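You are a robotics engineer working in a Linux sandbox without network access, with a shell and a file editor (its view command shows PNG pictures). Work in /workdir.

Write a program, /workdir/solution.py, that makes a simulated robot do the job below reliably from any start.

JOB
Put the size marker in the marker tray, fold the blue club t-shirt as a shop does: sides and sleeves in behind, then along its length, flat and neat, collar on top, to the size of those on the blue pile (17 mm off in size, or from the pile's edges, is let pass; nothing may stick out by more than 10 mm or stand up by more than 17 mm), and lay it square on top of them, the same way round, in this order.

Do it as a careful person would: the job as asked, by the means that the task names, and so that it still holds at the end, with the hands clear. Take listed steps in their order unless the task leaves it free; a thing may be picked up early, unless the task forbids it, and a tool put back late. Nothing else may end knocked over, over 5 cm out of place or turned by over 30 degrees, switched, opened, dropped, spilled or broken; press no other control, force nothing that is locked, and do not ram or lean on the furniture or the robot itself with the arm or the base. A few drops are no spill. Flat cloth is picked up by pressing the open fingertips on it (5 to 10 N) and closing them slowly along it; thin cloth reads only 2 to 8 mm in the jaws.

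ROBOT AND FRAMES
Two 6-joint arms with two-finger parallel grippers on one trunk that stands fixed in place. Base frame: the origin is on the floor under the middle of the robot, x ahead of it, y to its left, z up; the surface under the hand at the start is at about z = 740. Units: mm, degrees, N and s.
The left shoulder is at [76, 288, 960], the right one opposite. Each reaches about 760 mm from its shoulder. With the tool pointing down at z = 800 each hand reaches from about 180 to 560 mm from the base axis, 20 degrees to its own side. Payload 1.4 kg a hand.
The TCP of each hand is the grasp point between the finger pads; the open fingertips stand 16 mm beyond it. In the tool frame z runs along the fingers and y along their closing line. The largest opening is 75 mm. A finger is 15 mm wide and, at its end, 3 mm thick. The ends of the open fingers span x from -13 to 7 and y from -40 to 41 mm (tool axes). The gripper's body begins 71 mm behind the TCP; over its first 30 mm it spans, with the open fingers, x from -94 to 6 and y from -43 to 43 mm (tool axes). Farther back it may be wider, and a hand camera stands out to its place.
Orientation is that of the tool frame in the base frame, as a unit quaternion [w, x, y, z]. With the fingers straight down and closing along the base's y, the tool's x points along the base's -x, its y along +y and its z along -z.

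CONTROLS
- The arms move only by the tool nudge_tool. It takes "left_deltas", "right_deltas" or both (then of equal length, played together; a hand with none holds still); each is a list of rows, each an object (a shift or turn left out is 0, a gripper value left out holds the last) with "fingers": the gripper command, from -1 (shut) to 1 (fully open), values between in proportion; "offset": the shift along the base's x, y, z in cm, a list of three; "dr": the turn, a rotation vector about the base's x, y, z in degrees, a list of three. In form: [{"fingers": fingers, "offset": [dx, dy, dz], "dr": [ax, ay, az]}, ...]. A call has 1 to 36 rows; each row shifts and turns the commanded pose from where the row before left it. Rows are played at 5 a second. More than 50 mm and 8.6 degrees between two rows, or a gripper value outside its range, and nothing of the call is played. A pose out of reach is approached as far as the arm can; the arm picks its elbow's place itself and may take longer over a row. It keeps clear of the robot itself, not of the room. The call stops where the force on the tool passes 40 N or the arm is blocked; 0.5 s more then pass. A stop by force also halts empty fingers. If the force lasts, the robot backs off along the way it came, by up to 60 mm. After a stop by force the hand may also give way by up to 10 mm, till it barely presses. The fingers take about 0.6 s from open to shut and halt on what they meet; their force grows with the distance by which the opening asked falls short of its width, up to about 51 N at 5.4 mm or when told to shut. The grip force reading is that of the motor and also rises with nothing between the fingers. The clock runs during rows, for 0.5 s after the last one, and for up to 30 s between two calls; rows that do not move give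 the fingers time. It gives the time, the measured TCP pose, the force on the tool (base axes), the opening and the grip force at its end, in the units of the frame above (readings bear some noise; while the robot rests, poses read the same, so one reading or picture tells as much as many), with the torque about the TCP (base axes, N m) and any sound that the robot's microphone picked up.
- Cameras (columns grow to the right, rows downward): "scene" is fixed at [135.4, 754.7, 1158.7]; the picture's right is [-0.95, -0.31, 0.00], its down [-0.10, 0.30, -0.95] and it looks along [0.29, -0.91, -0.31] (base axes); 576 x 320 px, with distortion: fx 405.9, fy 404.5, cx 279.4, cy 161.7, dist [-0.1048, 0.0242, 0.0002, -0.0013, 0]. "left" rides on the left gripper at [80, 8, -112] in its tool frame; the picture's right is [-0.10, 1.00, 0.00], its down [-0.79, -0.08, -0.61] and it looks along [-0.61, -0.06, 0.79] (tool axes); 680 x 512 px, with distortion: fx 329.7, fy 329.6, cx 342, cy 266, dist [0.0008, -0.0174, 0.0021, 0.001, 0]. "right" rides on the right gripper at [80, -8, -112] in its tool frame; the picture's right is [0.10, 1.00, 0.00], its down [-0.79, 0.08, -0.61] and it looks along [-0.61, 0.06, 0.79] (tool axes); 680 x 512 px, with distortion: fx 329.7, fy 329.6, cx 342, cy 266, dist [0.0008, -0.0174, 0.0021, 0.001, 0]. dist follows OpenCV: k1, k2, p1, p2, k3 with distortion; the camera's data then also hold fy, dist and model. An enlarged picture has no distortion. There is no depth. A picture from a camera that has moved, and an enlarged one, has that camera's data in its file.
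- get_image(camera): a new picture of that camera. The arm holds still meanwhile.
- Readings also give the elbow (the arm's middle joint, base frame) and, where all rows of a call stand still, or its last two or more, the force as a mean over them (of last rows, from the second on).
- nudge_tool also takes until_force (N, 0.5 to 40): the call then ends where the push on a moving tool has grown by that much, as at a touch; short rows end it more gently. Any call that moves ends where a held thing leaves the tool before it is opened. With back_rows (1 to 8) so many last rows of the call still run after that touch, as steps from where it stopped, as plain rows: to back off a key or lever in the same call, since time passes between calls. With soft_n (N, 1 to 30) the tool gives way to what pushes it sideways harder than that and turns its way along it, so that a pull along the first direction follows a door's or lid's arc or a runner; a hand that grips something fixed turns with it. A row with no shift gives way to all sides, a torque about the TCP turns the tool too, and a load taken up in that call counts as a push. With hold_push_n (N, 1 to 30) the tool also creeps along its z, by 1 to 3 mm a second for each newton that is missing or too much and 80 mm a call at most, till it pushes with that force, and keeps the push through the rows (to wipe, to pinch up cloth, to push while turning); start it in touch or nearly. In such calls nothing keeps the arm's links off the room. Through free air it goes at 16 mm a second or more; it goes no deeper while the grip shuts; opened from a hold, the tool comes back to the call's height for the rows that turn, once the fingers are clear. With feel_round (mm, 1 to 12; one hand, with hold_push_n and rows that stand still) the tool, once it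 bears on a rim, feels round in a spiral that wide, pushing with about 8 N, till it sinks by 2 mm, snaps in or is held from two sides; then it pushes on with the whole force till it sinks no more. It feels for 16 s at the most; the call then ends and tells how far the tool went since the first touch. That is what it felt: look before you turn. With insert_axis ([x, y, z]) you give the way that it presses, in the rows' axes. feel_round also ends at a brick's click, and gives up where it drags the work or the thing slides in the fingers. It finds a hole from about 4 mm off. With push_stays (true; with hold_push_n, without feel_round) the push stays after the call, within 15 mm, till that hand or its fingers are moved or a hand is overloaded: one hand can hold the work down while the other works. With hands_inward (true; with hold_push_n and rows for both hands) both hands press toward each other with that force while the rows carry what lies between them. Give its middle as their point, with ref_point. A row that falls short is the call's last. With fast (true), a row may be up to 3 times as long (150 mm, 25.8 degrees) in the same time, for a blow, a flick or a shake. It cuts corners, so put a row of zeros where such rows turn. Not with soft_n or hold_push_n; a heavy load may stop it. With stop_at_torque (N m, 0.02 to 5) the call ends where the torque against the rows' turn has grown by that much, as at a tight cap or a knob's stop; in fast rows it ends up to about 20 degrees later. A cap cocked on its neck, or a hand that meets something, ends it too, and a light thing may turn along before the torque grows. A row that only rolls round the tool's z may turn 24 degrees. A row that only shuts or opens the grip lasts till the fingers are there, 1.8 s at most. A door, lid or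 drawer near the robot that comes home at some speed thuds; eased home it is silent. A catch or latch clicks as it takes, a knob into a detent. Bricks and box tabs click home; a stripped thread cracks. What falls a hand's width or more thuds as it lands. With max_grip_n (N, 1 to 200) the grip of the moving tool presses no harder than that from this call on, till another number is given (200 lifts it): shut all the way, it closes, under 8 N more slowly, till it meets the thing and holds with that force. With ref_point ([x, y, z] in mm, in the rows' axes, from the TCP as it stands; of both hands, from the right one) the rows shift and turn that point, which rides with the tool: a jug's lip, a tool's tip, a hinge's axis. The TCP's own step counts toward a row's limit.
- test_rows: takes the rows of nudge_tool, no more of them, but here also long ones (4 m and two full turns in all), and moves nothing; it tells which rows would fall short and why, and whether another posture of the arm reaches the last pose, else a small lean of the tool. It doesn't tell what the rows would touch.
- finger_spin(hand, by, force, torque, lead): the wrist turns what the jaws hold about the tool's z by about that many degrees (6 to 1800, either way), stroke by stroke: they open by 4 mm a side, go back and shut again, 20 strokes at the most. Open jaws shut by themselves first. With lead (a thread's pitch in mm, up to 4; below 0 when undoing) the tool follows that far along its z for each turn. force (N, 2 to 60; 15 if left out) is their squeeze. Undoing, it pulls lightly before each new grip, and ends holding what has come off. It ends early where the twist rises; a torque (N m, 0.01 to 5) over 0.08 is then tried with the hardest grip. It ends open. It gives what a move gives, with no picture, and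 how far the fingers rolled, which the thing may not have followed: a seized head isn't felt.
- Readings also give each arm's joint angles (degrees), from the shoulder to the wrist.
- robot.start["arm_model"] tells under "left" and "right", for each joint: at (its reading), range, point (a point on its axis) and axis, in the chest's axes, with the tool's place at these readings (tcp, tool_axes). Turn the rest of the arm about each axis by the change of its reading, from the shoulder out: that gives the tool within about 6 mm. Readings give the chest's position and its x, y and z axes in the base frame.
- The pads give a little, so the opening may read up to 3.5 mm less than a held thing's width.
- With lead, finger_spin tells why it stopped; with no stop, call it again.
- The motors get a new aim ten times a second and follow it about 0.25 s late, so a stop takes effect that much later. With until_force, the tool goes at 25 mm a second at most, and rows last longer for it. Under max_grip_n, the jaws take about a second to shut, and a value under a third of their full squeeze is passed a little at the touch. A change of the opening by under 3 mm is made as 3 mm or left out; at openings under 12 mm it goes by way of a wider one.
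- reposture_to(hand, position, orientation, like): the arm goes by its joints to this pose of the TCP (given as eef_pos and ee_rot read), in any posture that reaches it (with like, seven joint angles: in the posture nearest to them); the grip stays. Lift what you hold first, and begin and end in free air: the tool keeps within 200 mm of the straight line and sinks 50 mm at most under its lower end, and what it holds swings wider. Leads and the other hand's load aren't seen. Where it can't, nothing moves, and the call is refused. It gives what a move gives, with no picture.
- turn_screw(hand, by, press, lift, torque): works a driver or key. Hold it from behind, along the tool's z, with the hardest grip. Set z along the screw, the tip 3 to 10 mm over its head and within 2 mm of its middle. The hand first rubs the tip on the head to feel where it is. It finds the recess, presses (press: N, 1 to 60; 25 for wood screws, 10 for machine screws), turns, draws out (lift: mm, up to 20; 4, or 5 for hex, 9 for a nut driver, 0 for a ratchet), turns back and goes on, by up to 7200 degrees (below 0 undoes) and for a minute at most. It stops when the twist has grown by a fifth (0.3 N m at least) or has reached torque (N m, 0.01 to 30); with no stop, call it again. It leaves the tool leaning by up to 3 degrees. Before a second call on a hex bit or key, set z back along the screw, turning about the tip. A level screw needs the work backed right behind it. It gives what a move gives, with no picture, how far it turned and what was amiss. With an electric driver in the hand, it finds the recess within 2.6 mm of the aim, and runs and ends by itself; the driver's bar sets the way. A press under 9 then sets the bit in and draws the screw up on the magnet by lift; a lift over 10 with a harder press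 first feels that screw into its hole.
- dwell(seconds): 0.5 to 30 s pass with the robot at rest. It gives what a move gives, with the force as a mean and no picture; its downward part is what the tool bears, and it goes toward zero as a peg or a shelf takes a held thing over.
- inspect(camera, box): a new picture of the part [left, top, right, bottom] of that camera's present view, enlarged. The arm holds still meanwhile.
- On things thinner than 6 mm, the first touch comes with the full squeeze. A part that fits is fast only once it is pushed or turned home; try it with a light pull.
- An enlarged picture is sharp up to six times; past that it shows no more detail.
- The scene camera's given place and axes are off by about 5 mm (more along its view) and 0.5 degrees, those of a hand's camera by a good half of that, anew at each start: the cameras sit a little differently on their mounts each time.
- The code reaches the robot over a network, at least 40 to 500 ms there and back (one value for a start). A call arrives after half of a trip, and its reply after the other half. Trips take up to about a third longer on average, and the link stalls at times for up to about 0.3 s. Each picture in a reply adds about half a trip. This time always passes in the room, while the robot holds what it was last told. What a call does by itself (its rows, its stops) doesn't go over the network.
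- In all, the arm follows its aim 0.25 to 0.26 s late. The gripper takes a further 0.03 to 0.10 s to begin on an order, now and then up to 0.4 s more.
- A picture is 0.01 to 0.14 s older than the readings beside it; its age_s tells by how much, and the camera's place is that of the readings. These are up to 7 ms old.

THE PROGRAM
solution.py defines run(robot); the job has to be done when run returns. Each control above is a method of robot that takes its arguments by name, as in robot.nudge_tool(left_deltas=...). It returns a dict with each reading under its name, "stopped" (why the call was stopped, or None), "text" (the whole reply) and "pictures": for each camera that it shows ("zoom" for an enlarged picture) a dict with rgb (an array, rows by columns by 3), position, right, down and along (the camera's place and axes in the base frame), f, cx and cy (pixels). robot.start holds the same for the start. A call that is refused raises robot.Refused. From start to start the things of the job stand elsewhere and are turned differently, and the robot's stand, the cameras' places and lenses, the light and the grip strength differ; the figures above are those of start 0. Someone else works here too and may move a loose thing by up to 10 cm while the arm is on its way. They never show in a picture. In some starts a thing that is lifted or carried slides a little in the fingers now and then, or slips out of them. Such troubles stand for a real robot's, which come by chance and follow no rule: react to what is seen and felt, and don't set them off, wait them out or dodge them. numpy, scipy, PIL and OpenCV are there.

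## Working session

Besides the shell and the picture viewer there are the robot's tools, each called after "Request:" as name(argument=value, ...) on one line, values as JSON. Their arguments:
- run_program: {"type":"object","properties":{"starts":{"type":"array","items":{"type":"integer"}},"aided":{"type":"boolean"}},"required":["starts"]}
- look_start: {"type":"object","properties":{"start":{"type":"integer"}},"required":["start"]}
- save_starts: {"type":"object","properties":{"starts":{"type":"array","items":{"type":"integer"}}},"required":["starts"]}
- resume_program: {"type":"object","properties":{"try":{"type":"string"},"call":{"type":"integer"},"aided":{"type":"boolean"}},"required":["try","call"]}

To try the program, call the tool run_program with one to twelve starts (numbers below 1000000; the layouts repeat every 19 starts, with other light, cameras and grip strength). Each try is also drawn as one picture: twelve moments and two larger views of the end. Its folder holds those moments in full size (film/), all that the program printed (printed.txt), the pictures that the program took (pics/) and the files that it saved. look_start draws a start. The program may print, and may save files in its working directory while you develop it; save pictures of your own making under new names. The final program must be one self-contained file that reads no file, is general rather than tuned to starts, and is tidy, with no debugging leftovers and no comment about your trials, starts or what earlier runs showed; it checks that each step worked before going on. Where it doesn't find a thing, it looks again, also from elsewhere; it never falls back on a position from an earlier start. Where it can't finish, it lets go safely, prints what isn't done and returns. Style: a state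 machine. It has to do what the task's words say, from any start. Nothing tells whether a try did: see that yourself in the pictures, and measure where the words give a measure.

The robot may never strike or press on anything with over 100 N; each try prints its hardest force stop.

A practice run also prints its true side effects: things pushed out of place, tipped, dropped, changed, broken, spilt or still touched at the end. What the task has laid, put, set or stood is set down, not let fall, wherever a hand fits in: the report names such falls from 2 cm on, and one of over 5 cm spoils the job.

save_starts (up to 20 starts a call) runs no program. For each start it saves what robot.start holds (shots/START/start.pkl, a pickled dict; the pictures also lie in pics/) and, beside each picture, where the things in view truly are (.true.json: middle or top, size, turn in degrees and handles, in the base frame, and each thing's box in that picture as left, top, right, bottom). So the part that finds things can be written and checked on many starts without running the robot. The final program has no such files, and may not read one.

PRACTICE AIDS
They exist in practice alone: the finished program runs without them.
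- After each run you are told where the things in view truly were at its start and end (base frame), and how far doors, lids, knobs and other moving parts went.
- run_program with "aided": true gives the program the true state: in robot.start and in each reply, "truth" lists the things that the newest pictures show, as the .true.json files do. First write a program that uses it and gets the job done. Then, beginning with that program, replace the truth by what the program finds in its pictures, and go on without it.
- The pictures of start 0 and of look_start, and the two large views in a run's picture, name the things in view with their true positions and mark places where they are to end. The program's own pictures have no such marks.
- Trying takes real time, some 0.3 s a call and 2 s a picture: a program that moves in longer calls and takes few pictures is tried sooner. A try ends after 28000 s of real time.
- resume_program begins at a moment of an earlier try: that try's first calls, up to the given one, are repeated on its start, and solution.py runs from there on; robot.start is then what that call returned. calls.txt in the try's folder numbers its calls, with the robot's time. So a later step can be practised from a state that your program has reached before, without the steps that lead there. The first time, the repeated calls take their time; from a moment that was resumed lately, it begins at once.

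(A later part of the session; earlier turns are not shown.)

```bash
cd /workdir; for r in runs/011*; do echo == $r; grep -E "pinch|lift|found|aim|slide|check|tight|!" $r/log.txt | sed 's/array//g' | cut -c1-220;  grep -A14 Traceback $r/printed.txt; done
```

```text
== runs/011_start0
    aim (([589. , 211.1, 743. ]), ([-1.5, -0.5,  0.3])) (([399.7,  60.3, 743. ]), ([1. , 0.6, 2.4]))
   check [16.8 17.9 79.4 95.3]
4 [slide] t=12.9 rt=48  | l [373.2 243.4 739.7] F[4 0 5] w0.0 g37.3 | r [508.5  55.  743.9] F[3 2 7] w0.0 g38.0
found [434.  -64.   86.8] 0.19 off [-11.   -3.   -3.2]
    aim (([362.1, 350.7, 743. ]), ([3. , 1.5, 2.2])) (([340. , -44.7, 743. ]), ([ 0.9, -0.5,  2.4]))
11 [pinch {'left': 40, 'right': 40} push5 n4 wait6] t=30.1 rt=98  | l [366.1 353.7 739.6] F[1 0 7] w2.7 g50.8 | r [340.  -43.5 739.9] F[2 3 6] w0.0 g39.4
12 [lift] t=31.7 rt=17  | l [366.8 351.1 784.4] F[ 1  0 -2] w2.7 g51.0 | r [342.4 -41.7 782.6] F[-1  1 -2] w0.0 g39.3
found [427.1 -64.9  84.6] 0.21 off [-6.9 -0.9 -2.2]
    aim (([371.1, 352.3, 743. ]), ([0. , 1.1, 3.1])) (([333.9, -42. , 743. ]), ([-0.2, -2.3,  2.5]))
23 [pinch {'left': 30, 'right': 30} push10 n4 wait6] t=48.5 rt=45  | l [377.5 356.1 739.2] F[-1 -2 10] w2.5 g41.1 | r [334.6 -42.1 738.9] F[ 0  0 12] w0.0 g39.5
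24 [lift] t=50.0 rt=17  | l [370.8 351.2 782.2] F[ 0  1 -1] w2.5 g40.9 | r [335.  -40.6 779.6] F[ 0  1 -1] w0.0 g39.5
found [404.2 -69.7  79.2] 0.2 off [-22.9  -4.8  -5.4]
    aim (([387.4, 350.8, 743. ]), ([ 3.7, -0.8,  2.7])) (([313.5, -38.2, 743. ]), ([1.8, 1.3, 1.2]))
35 [pinch {'left': 30, 'right': 30} push7 n8 wait6] t=67.9 rt=60  | l [394.4 354.1 739.2] F[-3 -2 11] w3.4 g50.4 | r [313.7 -34.6 739.6] F[-2 -1  9] w0.0 g39.3
36 [lift] t=69.7 rt=20  | l [387.9 349.8 782.8] F[ 1 -1 -1] w3.4 g51.2 | r [315.4 -37.9 781.4] F[ 0  0 -1] w0.0 g38.9
found [379.  -74.4  77.3] 0.45 off [-25.2  -4.7  -2. ]
== runs/011_start15
   tight above [  0.1  13.5  97.7 142.6]
    aim (([560.8, 187. , 743. ]), ([ 4.6, -1. ,  2.1])) (([402.9,   3.5, 743. ]), ([1.4, 0.6, 2.1]))
   check [17.2 16.8 98.3 96. ]
4 [slide] t=13.2 rt=42  | l [371.5 195.6 739.5] F[4 1 7] w0.0 g38.0 | r [510.2   7.  743.9] F[-5 -4  3] w0.0 g37.4
found [410.  -91.6  79.5] 0.53 off [-35.   19.4 -10.5]
    aim (([391.2, 328.8, 743. ]), ([1.6, 0.1, 3. ])) (([319.1, -60.6, 743. ]), ([0.6, 0.1, 2.5]))
11 [pinch {'left': 40, 'right': 40} push7 n4 wait6] t=27.5 rt=40  | l [391.6 331.1 737.3] F[-2 -2  7] w0.0 g39.0 | r [320.2 -59.7 740.8] F[-2 -2  8] w3.6 g29.6
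12 [lift] t=29.2 rt=23  | l [396.2 328.3 782.7] F[ 0  1 -1] w0.0 g38.9 | r [321.5 -59.6 781. ] F[ 1  2 -2] w3.6 g29.9
found [399.3 -98.1  77.7] 0.47 off [-10.7  -6.5  -1.8]
    aim (([393.5, 322.7, 743. ]), ([1.6, 1.3, 3.1])) (([309.4, -64.2, 743. ]), ([0.9, 0.7, 1.1]))
23 [pinch {'left': 40, 'right': 40} push7 n1 wait6] t=51.2 rt=71  | l [395.  325.4 736.9] F[-2 -2 10] w0.0 g38.4 | r [311.9 -62.5 740.9] F[-2 -1  9] w4.3 g18.4
24 [lift] t=52.9 rt=17  | l [397.7 323.2 784.7] F[ 0 -1 -1] w0.0 g38.3 | r [311.2 -61.7 781. ] F[ 0  1 -2] w4.2 g19.0
found [ 403.3 -107.1   78.4] 0.29 off [ 4.1 -9.   0.6]
    aim (([392.9, 313.7, 743. ]), ([-2.5,  1.3,  3.3])) (([313.1, -74.2, 743. ]), ([-0.9, -2.2,  2.2]))
35 [pinch {'left': 25, 'right': 25} push7 n3 wait6] t=75.8 rt=87  | l [394.  315.4 737.1] F[ 1 -2  9] w0.0 g38.8 | r [309.3 -76.8 741.5] F[-1  2  8] w5.5 g5.4
36 [lift] t=77.5 rt=17  | l [394.9 314.9 783.4] F[ 0  0 -2] w0.0 g39.1 | r [317.6 -69.9 781.5] F[ 0  0 -1] w3.6 g50.5
found [ 405.1 -108.5   78.5] 0.26 off [ 1.7 -1.4  0.2]
== runs/011_start17
    aim (([518.3, 207.4, 743. ]), ([ 0.5, -0.2,  0.3])) (([361. ,  23.3, 743. ]), ([ 0.6, -0.2,  1.7]))
   check [ 29.8  20.  100.5  96. ]
4 [slide] t=12.5 rt=43  | l [370.3 195.8 739.9] F[4 2 7] w0.0 g41.7 | r [511.1   7.1 744.8] F[0 0 2] w0.0 g40.6
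found [397.  -92.2  78.4] 0.26 off [-48.   18.8 -11.6]
    aim (([386.4, 328.5, 743. ]), ([0.8, 0.3, 4. ])) (([306.7, -59.4, 743. ]), ([ 1.7, -0.1,  1.9]))
11 [pinch {'left': 40, 'right': 40} push7 n4 wait6] t=26.1 rt=33  | l [387.6 330.3 738. ] F[-2 -2 10] w0.0 g39.8 | r [308.6 -59.6 740.9] F[-1 -1  9] w2.7 g40.5
12 [lift] t=27.7 rt=22  | l [389.7 329.3 783.4] F[ 0  0 -2] w0.0 g40.6 | r [307.9 -56.8 781.1] F[ 0  0 -2] w2.7 g40.6
found [384.3 -86.9  73.2] 0.42 off [-12.7   5.3  -5.2]
    aim (([411.9, 333.1, 743. ]), ([-0.6,  1.1,  1.7])) (([297.4, -46. , 743. ]), ([1.6, 0.7, 1.9]))
23 [pinch {'left': 40, 'right': 40} push10 n8 wait6] t=48.1 rt=69  | l [413.7 335.2 737.6] F[-2 -2 11] w0.0 g42.1 | r [298.9 -45.8 741. ] F[-1  0  9] w3.9 g54.4
24 [lift] t=49.7 rt=17  | l [414.5 334.2 781.2] F[ 0 -2 -2] w0.0 g41.8 | r [300.1 -43.5 780.6] F[ 1  0 -1] w3.5 g53.8
found [390.5 -93.1  73.8] 0.34 off [ 6.2 -6.2  0.6]
    aim (([413.8, 327.1, 743. ]), ([-0. ,  0.6,  2.7])) (([303.2, -53.1, 743. ]), ([1. , 0.7, 2. ]))
35 [pinch {'left': 55, 'right': 55} push7 n4 wait6] t=72.5 rt=100  | l [414.8 329.8 737.8] F[ 0 -2  8] w0.0 g41.5 | r [301.4 -53.1 741.5] F[-1 -1  9] w6.2 g19.6
36 [lift] t=74.1 rt=16  | l [416.3 328.  784. ] F[ 1 -1 -2] w0.0 g41.4 | r [308.1 -48.1 781.2] F[ 1  0 -2] w6.2 g19.6
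found [ 396.6 -101.    73.8] 0.25 off [ 6.1 -8.   0.1]
== runs/011_start2
    aim (([482.4, 210.4, 743. ]), ([0.6, 0.5, 1.5])) (([292.6,  60.2, 743. ]), ([ 0.6, -1.5,  0.3]))
   check [35.6 16.7 80.8 38.6]
30 [slide] t=52.0 rt=53  | l [321.4 245.3 739. ] F[4 0 8] w0.0 g39.5 | r [452.8  55.4 741.4] F[-4 -2  5] w0.0 g38.3
   tight look [-53.2  12.1 161.3  23.2]
     ! left hand out of reach, approached as far as the arm can: row 3 (row 3: the arm would meet the robot's body; short by 32.0 mm and 3.0 degrees)
found [376.7 -50.9  84.8] 0.16 off [-18.3  10.1  -5.2]
    aim (([320.2, 377.9, 743. ]), ([1.8, 0.5, 3. ])) (([282.9, -34.4, 743. ]), ([ 1.6, -1.5,  3.2]))
37 [pinch {'left': 30, 'right': 30} push7 n3 wait6] t=61.0 rt=26  | l [321.4 375.4 738.2] F[1 0 8] w0.0 g39.2 | r [283.4 -35.8 738.2] F[ 0 -4  8] w0.0 g34.6
38 [lift] t=62.4 rt=11  | l [325.8 382.  783.1] F[ 0  1 -2] w0.0 g38.9 | r [284.8 -33.2 783.1] F[ 0  0 -1] w0.0 g34.4
   tight look [-52.2  11.3 190.9  32.3]
found [354.6 -27.5  77.1] 0.25 off [-22.1  23.5  -7.7]
   tight near [ 50.3  46.2 261.9   7.3]
    aim (([354.9, 400.2, 743. ]), ([-0.1,  1.2,  2.8])) (([264.9,   6.4, 743. ]), ([-0. , -0.2,  1.8]))
49 [pinch {'left': 40, 'right': 40} push7 n3 wait6] t=79.4 rt=68  | l [356.9 399.4 737.2] F[1 0 8] w0.0 g38.4 | r [263.2  14.7 739.6] F[0 0 8] w3.0 g13.2
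   tight lift [ 46.   42.4 257.8  10.8]
50 [lift] t=80.8 rt=14  | l [357.3 400.2 782.9] F[ 0 -1 -1] w0.0 g38.3 | r [266.2   3.2 780.2] F[ 0  0 -2] w2.8 g11.8
   tight down [ 48.8  44.5 260.8   9.9]
   tight look [-49.8  14.5 177.1  30.8]
     ! left hand out of reach, approached as far as the arm can: row 9 (row 9: joint 4, 6 at its end (1 is at the shoulder); short by 14.0 mm and 1.0 degrees)
found [342.4 -37.3  74.9] 0.42 off [-12.2  -9.8  -2.3]
   tight near [ 50.   47.7 273.8   4. ]
    aim (([362. , 398.7, 743. ]), ([ 1.7, -1.6,  2. ])) (([251.8,  -8.6, 743. ]), ([ 0.8, -0.1,  2.7]))
61 [pinch {'left': 22, 'right': 22} push7 n3 wait6] t=94.5 rt=26  | l [364.6 397.6 737.1] F[-1 -1  8] w0.0 g39.5 | r [251.6  -2.5 739.9] F[ 1  0 10] w2.5 g41.5
   tight lift [ 45.3  44.9 267.9   8. ]
62 [lift] t=95.9 rt=17  | l [364.2 400.1 781.6] F[ 0  0 -1] w0.0 g39.3 | r [253.2  -9.  782.5] F[ 1  0 -2] w2.5 g41.6
   tight down [ 48.2  47.5 270.    7. ]
   tight look [-51.2  10.6 181.1  31.7]
     ! left hand out of reach, approached as far as the arm can: row 9 (row 9: joint 4, 6 at its end (1 is at the shoulder); short by 11.0 mm and 1.0 degrees)
found [340.5 -43.4  74.3] 0.43 off [-1.9 -6.2 -0.6]
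== runs/011_start4
    aim (([582.1, 187.4, 743. ]), ([ 2.8, -0.2,  2.3])) (([416.7,  10.7, 743. ]), ([1.8, 0.3, 0.7]))
   check [ 16.4  17.   93.3 146.1]
30 [slide] t=54.6 rt=58  | l [419.  148.  740.4] F[5 0 6] w0.0 g40.1 | r [562.1 -41.5 743.2] F[0 0 4] w0.0 g35.4
found [ 462.4 -141.2   82.1] 0.58 off [-32.6  19.8  -7.9]
    aim (([426.2, 289.9, 743. ]), ([ 0.7, -0.8,  2.3])) (([ 369.4, -120.2,  743. ]), ([1.8, 0.8, 2. ]))
37 [pinch {'left': 30, 'right': 30} push7 n3 wait6] t=71.0 rt=65  | l [428.7 290.1 737.6] F[-1 -1  8] w0.0 g39.8 | r [ 371.6 -113.1  740.2] F[ 3  0 10] w3.2 g14.8
38 [lift] t=72.5 rt=15  | l [428.  289.6 780.2] F[ 0  0 -2] w0.0 g39.8 | r [ 371.1 -120.7  781.8] F[ 0  0 -2] w2.9 g14.1
found [ 466.  -151.7   83.3] 0.43 off [  3.6 -10.6   1.2]
    aim (([421. , 278.5, 743. ]), ([2.1, 0. , 3.3])) (([ 372.6, -132.7,  743. ]), ([1.9, 0.3, 2.8]))
49 [pinch {'left': 30, 'right': 30} push7 n3 wait12] t=92.2 rt=72  | l [423.3 280.2 737.8] F[-1 -1  8] w0.0 g40.0 | r [ 373.7 -128.4  740.3] F[0 0 8] w2.9 g15.5
50 [lift] t=93.8 rt=16  | l [421.5 279.3 781. ] F[ 0  0 -1] w0.0 g40.0 | r [ 374.1 -131.8  781. ] F[ 0  1 -2] w2.9 g14.2
found [ 465.5 -164.4   83.3] 0.33 off [ -0.5 -12.6   0. ]
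    aim (([420.3, 265.8, 743. ]), ([ 2. , -0.7,  2. ])) (([ 372.1, -145.4,  743. ]), ([2.2, 0.5, 2. ]))
61 [pinch {'left': 30, 'right': 30} push4 n3 wait6] t=112.8 rt=61  | l [423.3 261.5 739.8] F[ 2 -1  6] w0.0 g38.5 | r [ 373.9 -139.9  740.6] F[3 1 6] w2.6 g52.4
62 [lift] t=114.3 rt=10  | l [422.7 267.7 782.8] F[ 0  0 -1] w0.0 g38.4 | r [ 375.2 -144.3  783.6] F[ 0  0 -1] w2.6 g51.8
found [ 468.  -186.    81.9] 0.38 off [  2.5 -21.6  -1.4]
== runs/011_start9
    aim (([579.3, 174.3, 743. ]), ([ 2.8, -1.5,  2.4])) (([371.4,  50.3, 743. ]), ([-0.1,  1. ,  2.1]))
   check [16.2 16.7 60.6 96. ]
4 [slide] t=12.3 rt=49  | l [371.8 193.8 739.4] F[5 1 8] w0.0 g37.6 | r [508.7   6.4 742.9] F[-4 -2  2] w0.0 g39.9
found [ 429.2 -102.3   83.3] 0.14 off [-15.8   8.7  -6.7]
    aim (([382.4, 315.9, 743. ]), ([ 2.7, -0.5,  2. ])) (([336.5, -77.4, 743. ]), ([ 0.5, -0.6,  1.4]))
11 [pinch {'left': 40, 'right': 40} push14 n4 wait6] t=25.1 rt=22  | l [384.9 316.5 735.9] F[ 0 -2 17] w0.0 g36.6 | r [336.1 -77.5 738.3] F[-1  1 16] w0.0 g38.8
12 [lift] t=26.9 rt=4  | l [384.1 317.6 782.1] F[ 0  0 -1] w0.0 g36.3 | r [338.7 -76.2 780.3] F[ 2  2 -1] w0.0 g38.1
found [408.8 -88.7  77.2] 0.18 off [-20.4  13.6  -6.2]
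    aim (([407.2, 332.2, 743. ]), ([ 1.5, -0.5,  2.7])) (([319.3, -54. , 743. ]), ([0. , 0.5, 1.6]))
23 [pinch {'left': 20, 'right': 20} push7 n3 wait6] t=42.0 rt=28  | l [410.7 333.3 737.1] F[-1 -2  3] w0.0 g39.5 | r [319.9 -52.4 739.2] F[2 2 8] w0.0 g40.0
24 [lift] t=43.6 rt=9  | l [409.3 334.2 784.2] F[ 0 -1 -2] w0.0 g39.3 | r [319.6 -52.9 782.6] F[ 0  0 -2] w0.0 g40.2
found [395.2 -72.7  71.4] 0.28 off [-13.6  16.   -5.8]
    aim (([436.1, 346.2, 743. ]), ([1.5, 1.9, 2.2])) (([309.7, -29.1, 743. ]), ([0.5, 0.2, 2.8]))
35 [pinch {'left': 55, 'right': 55} push7 n2 wait6] t=59.9 rt=40  | l [437.8 349.  736.7] F[-2 -1  9] w0.0 g37.1 | r [311.2 -28.8 740.9] F[-2 -1  8] w3.5 g44.0
36 [lift] t=61.4 rt=16  | l [438.6 346.6 782.8] F[ 0  0 -2] w0.0 g37.1 | r [310.9 -26.5 781.9] F[ 0  0 -2] w3.5 g43.6
found [399.2 -79.8  73.3] 0.34 off [ 4.  -7.1  1.9]
```

```bash
cd /workdir && ls && wc -l core.py part2.py devkit.py e9.py && ls runs | tail -20
```

```text
cal1.py
cal2.py
cal3.py
cal4.py
cal5.py
core.py
dev.py
devkit.py
e1.py
e2.py
e3.py
e4.py
e5.py
e6.py
e7.py
e8.py
e9.py
kin.py
lib0.py
mk.sh
part2.py
pics
runs
sheet.py
shots
show.sh
solution.py
start0
t1.py
t2.py
t3.py
t4.py
t5.py
t6.py
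t7.py
t8.py
tmp
vis.py
  477 core.py
   80 part2.py
  114 devkit.py
   17 e9.py
  688 total
005_start9
006_start15
007_start15
007_start17
008_start15
008_start17
009_start0
009_start15
009_start17
009_start9
010_start0
010_start15
010_start17
010_start9
011_start0
011_start15
011_start17
011_start2
011_start4
011_start9
```

```bash
cd /workdir && cat core.py
```

```text
from collections import namedtuple

import cv2
import numpy as np
from scipy.ndimage import map_coordinates
from scipy.spatial import cKDTree
from scipy.spatial.transform import Rotation

UP = np.array([0.0, 0.0, 1.0])
HANDS = ("left", "right")
TABLE_Z = 740.0
CLOTH_Z = 743.0

# Half the outline of the shirt lying flat, as (along from the hem, across from the middle), and its printed disc.
HALF_OUTLINE = np.array([(0, 0), (0, 166.5), (264, 166.6), (248.6, 203.7), (339.4, 260.9), (350.5, 252.9),
                         (383.2, 197.3), (407, 153.1), (429.4, 96.9), (440.9, 68.2), (453.3, 54.2),
                         (442.1, 36.1), (436.9, 0)])
OUTLINE = np.vstack([HALF_OUTLINE, (HALF_OUTLINE * [1, -1])[-2:0:-1]])
DISC_ALONG, DISC_RADIUS = 309.8, 42.3
SHIRT_LENGTH = HALF_OUTLINE[:, 0].max()


class Trouble(Exception):
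    """A step that could not be done."""


# ---------------------------------------------------------------- geometry

Pose = namedtuple("Pose", "tip axes")  # the point between the fingertips, and the tool's axes as columns
TIP = np.array([-2.0, 0.0, 16.0])      # that point in the tool frame


def cross(a, b):
    return np.array([a[1] * b[2] - a[2] * b[1], a[2] * b[0] - a[0] * b[2], a[0] * b[1] - a[1] * b[0]])


def turn(degrees):
    return cv2.Rodrigues(np.radians(np.asarray(degrees, float)))[0]


def turn_between(first, second):
    return np.degrees(Rotation.from_matrix(second @ first.T).as_rotvec())


def toward(degrees):
    return np.array([np.cos(np.radians(degrees)), np.sin(np.radians(degrees)), 0.0])


def bearing(vector):
    return np.degrees(np.arctan2(vector[1], vector[0]))


def wrapped(degrees):
    return (degrees + 180) % 360 - 180


def tool_axes(facing, lean=0.0, heading=0.0):
    """Fingers down and closing across `facing`, then leant so that they point out toward `heading`."""
    return turn(lean * toward(heading - 90)) @ turn(facing * UP) @ np.diag([-1.0, 1.0, -1.0])


def blend(first, second, share):
    return Pose(first.tip + share * (second.tip - first.tip),
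                turn(share * turn_between(first.axes, second.axes)) @ first.axes)


class Frame(namedtuple("Frame", "x y yaw")):
    """A place and a heading on the table."""

    def at(self, along, across, z=CLOTH_Z):
        return np.array([self.x, self.y, z]) + along * toward(self.yaw) + across * toward(self.yaw + 90)

    def moved(self, along, across=0.0, yaw=0.0):
        return Frame(*self.at(along, across)[:2], self.yaw + yaw)

    def local(self, points):
        return (np.asarray(points)[..., :2] - [self.x, self.y]) @ turn(self.yaw * UP)[:2, :2]

    def world(self, points):
        return np.asarray(points) @ turn(self.yaw * UP)[:2, :2].T + [self.x, self.y]


# ---------------------------------------------------------------- the arms

class Arm:
    """Kinematics of one arm, with a model of how its true pose differs from its readings."""

    UPPER, FORE, WRIST, HAND, SIDE, ELBOW_BEND = 264.0, 252.24, 74.0, 166.3, 44.0, 13.76
    LIMITS = np.array([(-88, 118), (5, 158), (-88, 88), (2, 178), (-118, 118)])
    SAG, PLAY = np.array([0.04, -0.02, 0.37, 0.65]), np.array([0.0, 0.0, 0.12, 0.15])
    PIVOT = np.array([400.0, 0.0, 800.0])
    # Errors: six joint zeros, shift and turn of the mount, shift and turn of the hand camera.
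    USUAL = np.array([0, 0, 0, 0, 0, 0, 4, 0, 4, 0, -1.1, 0, 0, 0, 0, 0, 0, 0.0])
    SPREAD = np.array([0.4, 0.7, 1, 4, 2.5, 3, 12, 5, 5, 0.35, 0.5, 0.35, 2.8, 2, 4, 0.3, 0.3, 0.2])
    # Balls that cover the gripper and its camera: x, y, z in the tool frame, radius.
    BALLS = np.array([(80, 0, -112, 20), (40, 0, -125, 12), (-8, 28, -82, 20), (-8, -28, -82, 20),
                      (-80, 28, -86, 18), (-80, -28, -86, 18), (-44, 28, -86, 18), (-44, -28, -86, 18),
                      (-80, 0, -86, 18), (-45, 0, -50, 22), (-18, 0, -25, 18), (-3, 0, 6, 10)], float)

    def __init__(self, base):
        self.base = np.array(base, float)
        self.errors = self.USUAL.copy()

    def chain(self, joints):
        """Shoulder, elbow, both wrist points, the arm plane's normal, the wrist's yaw axis and the tool's pose."""
        swing, shoulder, elbow, pitch, yaw, roll = np.radians(joints)
        out = np.array([np.cos(swing), np.sin(swing), 0.0])
        normal = cross(UP, out)
        upper, fore, link = (np.sin(a) * out + np.cos(a) * UP for a in (
            shoulder, shoulder + np.pi - elbow - np.radians(self.ELBOW_BEND), shoulder + np.pi - elbow + pitch))
        points = self.base + np.cumsum([20 * out, self.UPPER * upper, self.FORE * fore, self.WRIST * link], axis=0)
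        pivot = cross(normal, link)
        z = np.sin(yaw) * link - np.cos(yaw) * normal
        x = np.cos(roll) * pivot + np.sin(roll) * cross(z, pivot)
        axes = np.array([x, cross(z, x), z]).T
        return points, normal, pivot, Pose(points[3] + self.HAND * z + self.SIDE * x + axes @ TIP, axes)

    def joints(self, pose):
        """Joint angles for a pose as read, and the degrees to spare at the tightest joint."""
        x, _, z = pose.axes.T
        wrist = pose.tip - pose.axes @ TIP - self.HAND * z - self.SIDE * x - self.base
        swing = np.arctan2(wrist[1], wrist[0])
        out = np.array([np.cos(swing), np.sin(swing), 0.0])
        normal = cross(UP, out)
        dip = np.arctan2(-z[2], z @ out)
        link = np.cos(dip) * out - np.sin(dip) * UP
        radius, height = (wrist - self.WRIST * link) @ out - 20, wrist[2] - self.WRIST * link[2]
        wanted = np.hypot(radius, height)
        span = np.clip(wanted, 30, self.UPPER + self.FORE - 0.01)
        elbow = np.degrees(np.arccos((self.UPPER ** 2 + self.FORE ** 2 - span ** 2) / (2 * self.UPPER * self.FORE)))
        shoulder = np.degrees(np.arctan2(radius, height)
                              - np.arccos((self.UPPER ** 2 + span ** 2 - self.FORE ** 2) / (2 * self.UPPER * span)))
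        elbow -= self.ELBOW_BEND
        pivot = cross(normal, link)
        joints = np.array([np.degrees(swing), shoulder, elbow, np.degrees(dip) - shoulder + elbow - 90,
                           90 + np.degrees(np.arcsin(np.clip(z @ normal, -1, 1))),
                           np.degrees(np.arctan2(cross(pivot, x) @ z, pivot @ x))])
        spare = np.minimum(joints[1:] - self.LIMITS[:, 0], self.LIMITS[:, 1] - joints[1:]).min()
        return joints, spare - abs(wanted - span)

    def droop(self, joints):
        """Degrees by which the joints give under the arm's own weight."""
        points, normal, pivot, pose = self.chain(joints)
        centres = np.vstack([(points[:3] + points[1:]) / 2, points[3] + 50 * pose.axes[:, 2]])
        weights = np.array([1.4, 1.0, 0.47, 1.2]) * 9.81e-3
        torques = np.array([cross(weights[i:] @ (centres[i:] - points[i]), -UP) @ axis
                            for i, axis in enumerate((normal, -normal, normal, -pivot))])
        return np.r_[0, self.SAG * torques + self.PLAY * np.tanh(torques / 0.1), 0]

    def placed(self, bent_joints, errors):
        pose, mount = self.chain(bent_joints + errors[:6])[3], turn(errors[9:12])
        return Pose(mount @ (pose.tip - self.PIVOT) + self.PIVOT + errors[6:9], mount @ pose.axes)

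    def true_pose(self, reading):
        joints = self.joints(reading)[0]
        return self.placed(joints + self.droop(joints), self.errors)

    def solve(self, pose):
        """Joint readings at which the tool truly has this pose, and the degrees to spare."""
        back = turn(-self.errors[9:12])
        joints, spare = self.joints(Pose(back @ (pose.tip - self.PIVOT - self.errors[6:9]) + self.PIVOT,
                                         back @ pose.axes))
        joints = joints - self.errors[:6] - self.droop(joints)
        return joints, min(spare, (joints[1:] - self.LIMITS[:, 0]).min(), (self.LIMITS[:, 1] - joints[1:]).min())

    def reading_for(self, pose):
        return self.chain(self.solve(pose)[0])[3]

    def balls(self, pose):
        """Balls (x, y, z, radius) that cover the whole arm."""
        joints = self.joints(pose)[0]
        (shoulder, elbow, knuckle, wrist), _, pivot, _ = self.chain(joints)
        slope = np.radians(joints[1] - joints[2] + 90)
        crank = elbow + 60 * (np.sin(slope) * toward(joints[0]) + np.cos(slope) * UP)
        links = [(shoulder, elbow, 42, 7), (elbow, crank, 50, 2), (crank, knuckle, 38, 7), (knuckle, wrist, 42, 2),
                 (wrist + 45 * pivot, wrist + 70 * pivot, 42, 2), (wrist, wrist + 70 * pose.axes[:, 2], 34, 3)]
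        hand = np.c_[pose.tip + (self.BALLS[:, :3] - TIP) @ pose.axes.T, self.BALLS[:, 3]]
        return np.vstack([np.c_[np.linspace(a, b, n), np.full(n, radius)] for a, b, radius, n in links] + [hand])

    def reaching(self, tip, facing, least=0.0, heading=None, spare=6.0):
        """The most upright pose with the fingertips at `tip` that the arm can take."""
        heading = bearing(tip - self.base) if heading is None else heading
        poses = (Pose(np.array(tip, float), tool_axes(facing, lean, heading)) for lean in np.arange(least, 91, 2.0))
        best = (-np.inf, None)
        for pose in poses:
            margin = self.solve(pose)[1]
            if margin >= spare:
                return pose
            best = max(best, (margin, pose), key=lambda item: item[0])
        return best[1]


def gap_between(first, second):
    distances = np.linalg.norm(first[:, None, :3] - second[None, :, :3], axis=2)
    return (distances - first[:, None, 3] - second[None, :, 3]).min()


def gap_to_stand(balls):
    """Clearance from the shelf that carries the arms."""
    outside = np.maximum(np.c_[balls[7:, 0] - 170, np.abs(balls[7:, 1]) - 440, balls[7:, 2] - 850], 0)
    return (np.linalg.norm(outside, axis=1) - balls[7:, 3]).min()


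# ---------------------------------------------------------------- pictures

class View:
    """A picture with the true pose of its camera."""

    def __init__(self, picture, hidden=None):
        self.rgb = np.asarray(picture["rgb"])
        self.centre = np.array(picture["position"], float)
        self.axes = Rotation.from_matrix(np.c_[picture["right"], picture["down"], picture["along"]]).as_matrix()
        self.lens = np.array([[picture["f"], 0, picture["cx"]], [0, picture.get("fy", picture["f"]), picture["cy"]],
                              [0, 0, 1]], float)
        self.distortion = np.array(picture.get("dist", np.zeros(5)), float)
        smooth = cv2.GaussianBlur(self.rgb.astype(np.float32), (0, 0), 0.8)
        self.red = smooth[..., 0]
        self.blueness = (smooth[..., 2] - self.red) / (smooth[..., 2] + self.red + 12)
        self.clear = np.ones(self.red.shape, np.uint8)
        for points in hidden or []:
            cv2.fillConvexPoly(self.clear, cv2.convexHull(self.project(points, np.inf).astype(np.int32)), 0)
        self.clear = cv2.erode(self.clear, np.ones((17, 17), np.uint8))

    def project(self, points, widest=2.2):
        x, y, z = np.moveaxis((np.asarray(points, float) - self.centre) @ self.axes, -1, 0)
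        x, y = x / np.maximum(z, 1), y / np.maximum(z, 1)
        square = np.minimum(x * x + y * y, 2.2)
        outside = (z <= 1) | (x * x + y * y > widest)
        k1, k2, p1, p2, k3 = self.distortion
        radial = 1 + square * (k1 + square * (k2 + square * k3))
        x, y = (x * radial + 2 * p1 * x * y + p2 * (square + 2 * x * x),
                y * radial + 2 * p2 * x * y + p1 * (square + 2 * y * y))
        pixels = np.stack([x, y], -1) * np.diag(self.lens)[:2] + self.lens[:2, 2]
        pixels[outside] = -1e4
        return pixels

    def rays(self, pixels):
        flat = cv2.undistortPoints(np.asarray(pixels, float).reshape(-1, 1, 2), self.lens, self.distortion)[:, 0]
        return np.c_[flat, np.ones(len(flat))]

    def on_plane(self, pixels, z):
        return hit_plane(self.centre, self.rays(pixels) @ self.axes.T, z)

    def sample(self, image, points):
        """The values of an image at a grid of points in the room; 0 outside the picture."""
        pixels = self.project(points).astype(np.float32)
        return cv2.remap(image, pixels[..., 0], pixels[..., 1], cv2.INTER_LINEAR)

    def cloth_or_table(self, points):
        """1 where a point shows blue cloth, -1 where it shows wood, 0 where it shows neither."""
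        kind = (self.blueness > 0.16).astype(np.float32) - (self.blueness < -0.16)
        return self.sample(kind * self.clear, points)

    def cloth_edges(self):
        """Pixels where blue cloth borders on wood or yellow print, and the directions out of the cloth there."""
        mask = cv2.morphologyEx((self.blueness > 0.1).astype(np.uint8), cv2.MORPH_OPEN, np.ones((3, 3)))
        contours = [c[:, 0].astype(float) for c in cv2.findContours(mask, cv2.RETR_LIST, cv2.CHAIN_APPROX_NONE)[0]
                    if len(c) >= 60]
        if not contours:
            return np.zeros((0, 2)), np.zeros((0, 2))
        pixels = np.vstack([c[::2] for c in contours])
        normals = np.vstack([(np.roll(c, -3, 0) - np.roll(c, 3, 0))[::2, ::-1] * [-1, 1] for c in contours])
        normals /= np.linalg.norm(normals, axis=1)[:, None] + 1e-9
        across = (pixels[:, None] + np.arange(-5, 5.1, 0.5)[:, None] * normals[:, None])[..., ::-1].transpose(2, 0, 1)
        blueness, red = (map_coordinates(image, across, order=1, mode="nearest") for image in (self.blueness, self.red))
        good = ((blueness[:, 0] > 0.18) & (blueness[:, -1] < -0.14) & (red[:, -1] > 1.4 * red[:, 0])
                & (map_coordinates(self.clear, across, order=0).min(axis=1) > 0))
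        outside = np.clip((red - red[:, :1]) / (red[:, -1:] - red[:, :1] + 1e-6), 0, 1).sum(axis=1)
        return (pixels + (5.25 - 0.5 * outside)[:, None] * normals)[good], normals[good]


def hit_plane(centre, directions, z):
    return centre + directions * ((z - centre[2]) / np.minimum(directions[:, 2], -1e-3))[:, None]


def grid_on(frame, along, across, z):
    """Points of a level grid: rows run along the frame, columns across it."""
    flat = frame.world(np.stack(np.meshgrid(along, across, indexing="ij"), -1))
    return np.dstack([flat, np.full(flat.shape[:2], z)])


def gripper_hulls(opening):
    """Convex parts of the gripper that its own camera sees, in the tool frame."""
    half = opening / 2
    finger = np.array([(4, half, 16), (4, half + 3, 16), (-8, half, 16), (10, half + 24, -66), (10, half, -66),
                       (8, half + 16, -45), (-40, half, -10), (-90, half, -66), (-20, half + 24, -75)])
    body = np.array([(x, y, z) for x in (14, -60) for y in (-46, 46) for z in (-66, -90)], float)
    return [finger, finger * [1, -1, 1], body]


# ---------------------------------------------------------------- the flat shirt as a measure

def outline_points():
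    points, normals = [], []
    for start, end in zip(OUTLINE, np.roll(OUTLINE, -1, axis=0)):
        length = np.linalg.norm(end - start)
        shares = np.arange(0.75, length, 1.5) / length
        points.append(start + shares[:, None] * (end - start))
        normals.append(np.tile((end - start)[::-1] * [-1, 1] / length, (len(shares), 1)))
    ring = np.array([toward(angle)[:2] for angle in range(0, 360, 2)])
    return np.vstack(points + [[DISC_ALONG, 0] + DISC_RADIUS * ring]), np.vstack(normals + [-ring])


EDGE_POINTS, EDGE_NORMALS = outline_points()
EDGE_TREE = cKDTree(EDGE_POINTS)


def match_shirt(views, cell=8.0):
    """Where the flat shirt best explains the blue and the wood in these views, and how much of it does."""
    xs, ys = np.arange(0, 1100, cell), np.arange(-800, 800, cell)
    grid = grid_on(Frame(0, 0, 0), xs, ys, CLOTH_Z)
    seen = np.clip(sum(view.cloth_or_table(grid) for view in views), -1, 1)
    middle, half = np.array([SHIRT_LENGTH / 2, 0]), int(340 / cell)
    best = (-np.inf, None)
    for yaw in range(-180, 180, 5):
        shape = np.zeros((2 * half + 1,) * 2, np.uint8)
        cv2.fillPoly(shape, [np.round(Frame(0, 0, yaw).world(OUTLINE - middle)[:, ::-1] / cell + half).astype(int)], 1)
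        kernel = 2.0 * shape - cv2.dilate(shape, cv2.getStructuringElement(cv2.MORPH_ELLIPSE, (11, 11)))
        score = cv2.filter2D(seen, -1, kernel / np.abs(kernel).sum(), borderType=cv2.BORDER_CONSTANT)
        row, column = np.unravel_index(score.argmax(), score.shape)
        if score[row, column] > best[0]:
            best = (score[row, column], Frame(xs[row], ys[column], yaw).moved(-middle[0]))
    return best[1], best[0]


Fix = namedtuple("Fix", "centre axes weights share")


def fix_camera(view, shirt):
    """The camera's pose in the shirt's frame, from the outline, with weights that tell how well each part is known."""
    pixels, normals = view.cloth_edges()
    if len(pixels) < 150:
        return None
    rays = [view.rays(pixels + step) for step in ((0, 0), (1, 0), (0, 1), normals)]
    start_centre, start_axes = np.r_[shirt.local(view.centre), view.centre[2]], turn(-shirt.yaw * UP) @ view.axes

    def cast(change, directions):
        return hit_plane(start_centre + change[:3], directions @ (turn(change[3:] / 5) @ start_axes).T, CLOTH_Z)[:, :2]

    change = np.zeros(6)
    for reach in (40, 30, 20, 14, 10, 7, 5, 4, 3, 2, 1.5, 1, 1):
        points, beside, below, outward = (cast(change, directions) for directions in rays)
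        distance, nearest = EDGE_TREE.query(points)
        normal = EDGE_NORMALS[nearest]
        per_pixel = np.hypot(((beside - points) * normal).sum(1), ((below - points) * normal).sum(1)) + 1e-6
        miss = ((points - EDGE_POINTS[nearest]) * normal).sum(1) / per_pixel
        far = np.maximum(np.abs(miss), (distance - 2) / per_pixel / 2)
        weight = (distance < 120) * (np.abs(((outward - points) * normal).sum(1)) > 0.7 * per_pixel)
        weight = weight / (1 + (far / reach) ** 2) ** 2
        slopes = np.stack([((cast(change + step, rays[0]) - points) * normal).sum(1) / per_pixel / 0.1
                           for step in 0.1 * np.eye(6)], 1)
        information = slopes.T @ (slopes * weight[:, None])
        damping = np.eye(6) * 3 * (reach / 22) ** 2
        change -= np.linalg.solve(information + damping, slopes.T @ (weight * miss) + damping @ change)
    if (far < 1.5).sum() < 150:
        return None
    doubt = 6 * np.linalg.inv(information + 1e-6 * np.eye(6)) + 0.25 * np.eye(6)
    return Fix(start_centre + change[:3], turn(change[3:] / 5) @ start_axes,
               np.linalg.cholesky(np.linalg.inv(doubt)).T, (far < 1.5).mean())


def least_squares(residuals, start, rounds=6, step=0.01):
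    """Gauss-Newton on residuals(x), which gives robustly weighted groups and a plain prior."""
    x = np.array(start, float)
    for done in range(rounds):
        groups, prior = residuals(x)
        size = np.sqrt((groups ** 2).mean(axis=1))
        weight = 1 / np.sqrt(1 + (size / (2 * max(np.median(size), 1))) ** 4)[:, None] if done else 1.0
        now = np.r_[(groups * weight).ravel(), prior]
        slopes = np.stack([(np.r_[(g * weight).ravel(), p] - now) / step
                           for g, p in (residuals(x + d) for d in step * np.eye(len(x)))], 1)
        x -= np.linalg.lstsq(slopes, now, rcond=None)[0]
    return x, np.sqrt((residuals(x)[0] ** 2).mean(axis=1))


# ---------------------------------------------------------------- the robot

class Rig:
    """Moves the hands to true poses and takes pictures with true camera poses."""

    def __init__(self, robot):
        self.robot, self.state = robot, robot.start
        self.arms = {"left": Arm((60, 300, 960)), "right": Arm((60, -300, 960))}

    def reading(self, hand):
        w, x, y, z = self.state[hand + "_ee_rot"]
        axes = Rotation.from_quat([x, y, z, w]).as_matrix()
        return Pose(np.array(self.state[hand + "_eef_pos"], float) + axes @ TIP, axes)

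    def pose(self, hand):
        return self.arms[hand].true_pose(self.reading(hand))

    def opening(self, hand):
        return self.state[hand + "_gripper_width"]

    def play(self, rows, **options):
        """Plays rows for one or both hands; tells whether they all ran."""
        for first in range(0, len(next(iter(rows.values()))), 36):
            self.state = self.robot.nudge_tool(
                **{hand + "_deltas": rows[hand][first:first + 36] for hand in rows}, **options)
            if self.state["stopped"]:
                return False
        return True

    def rows_along(self, ways, step):
        """Rows that take each hand through its list of true poses, side by side."""
        rows = {hand: [] for hand in ways}
        at = {hand: self.pose(hand) for hand in ways}
        read = {hand: self.reading(hand) for hand in ways}
        for goals in zip(*ways.values()):
            goals = dict(zip(ways, goals))
            count = int(max(max(np.linalg.norm(goals[hand].tip - at[hand].tip) / step,
                                np.linalg.norm(turn_between(at[hand].axes, goals[hand].axes)) / 7)
                            for hand in ways)) + 1
            for hand in ways:
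                for share in np.arange(1, count + 1) / count:
                    then = self.arms[hand].reading_for(blend(at[hand], goals[hand], share))
                    shift = (then.tip - then.axes @ TIP) - (read[hand].tip - read[hand].axes @ TIP)
                    twist = turn_between(read[hand].axes, then.axes)
                    cut = min(1.0, 49 / (np.linalg.norm(shift) + 1e-9), 8.5 / (np.linalg.norm(twist) + 1e-9))
                    rows[hand].append({"offset": list(cut * shift / 10), "dr": list(cut * twist)})
                    read[hand] = blend(read[hand], then, cut)
            at = goals
        return rows

    def move(self, ways, step=40.0, openings=None, **options):
        ways = {hand: way if isinstance(way, list) else [way] for hand, way in ways.items()}
        rows = self.rows_along(ways, step)
        for hand, opening in (openings or {}).items():
            rows[hand][0]["fingers"] = finger_command(opening)
        return self.play(rows, **options)

    def settle(self, goals, within=1.5):
        for _ in range(3):
            off = {hand: goal for hand, goal in goals.items() if np.linalg.norm(goal.tip - self.pose(hand).tip) > within}
            if not off:
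                return
            self.move(off)

    def look(self, camera):
        picture = self.robot.get_image(camera=camera)["pictures"][camera]
        return View(picture) if camera == "scene" else self.hand_view(camera, picture)

    def hand_view(self, hand, picture):
        reading, arm = self.reading(hand), self.arms[hand]
        view = View(picture, [reading.tip + (hull - TIP) @ reading.axes.T for hull in gripper_hulls(self.opening(hand))])
        joints = arm.joints(reading)[0]
        view.hand, view.joints = hand, joints + arm.droop(joints)
        view.mount = reading.axes.T @ (view.centre - reading.tip), reading.axes.T @ view.axes
        view.centre, view.axes = self.camera(view, arm.errors)
        return view

    def camera(self, view, errors):
        pose = self.arms[view.hand].placed(view.joints, errors)
        return pose.tip + pose.axes @ (view.mount[0] + errors[12:15]), pose.axes @ turn(errors[15:18]) @ view.mount[1]

    def calibrate(self, sightings, shirt):
        """Fits both arms' errors and the shirt's place to (view, fix) pairs; gives the place and each pair's misfit."""
        usual, spread = np.tile(Arm.USUAL, 2), np.tile(Arm.SPREAD, 2)

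        def residuals(x):
            frame, errors = Frame(*x[:3]), dict(zip(HANDS, x[3:].reshape(2, -1)))
            back, groups = turn(-frame.yaw * UP), []
            for view, fix in sightings:
                centre, axes = self.camera(view, errors[view.hand])
                twist = np.degrees(cv2.Rodrigues(fix.axes @ (back @ axes).T)[0].ravel())
                groups.append(fix.weights @ np.r_[fix.centre - np.r_[frame.local(centre), centre[2]], 5 * twist])
            return np.array(groups), (x[3:] - usual) / spread

        x, misfit = least_squares(residuals, np.r_[shirt, self.arms["left"].errors, self.arms["right"].errors])
        for hand, errors in zip(HANDS, x[3:].reshape(2, -1)):
            self.arms[hand].errors = errors
        return Frame(*x[:3]), misfit


def finger_command(opening):
    return float(np.clip(opening / 37.5 - 1, -1, 1))
```

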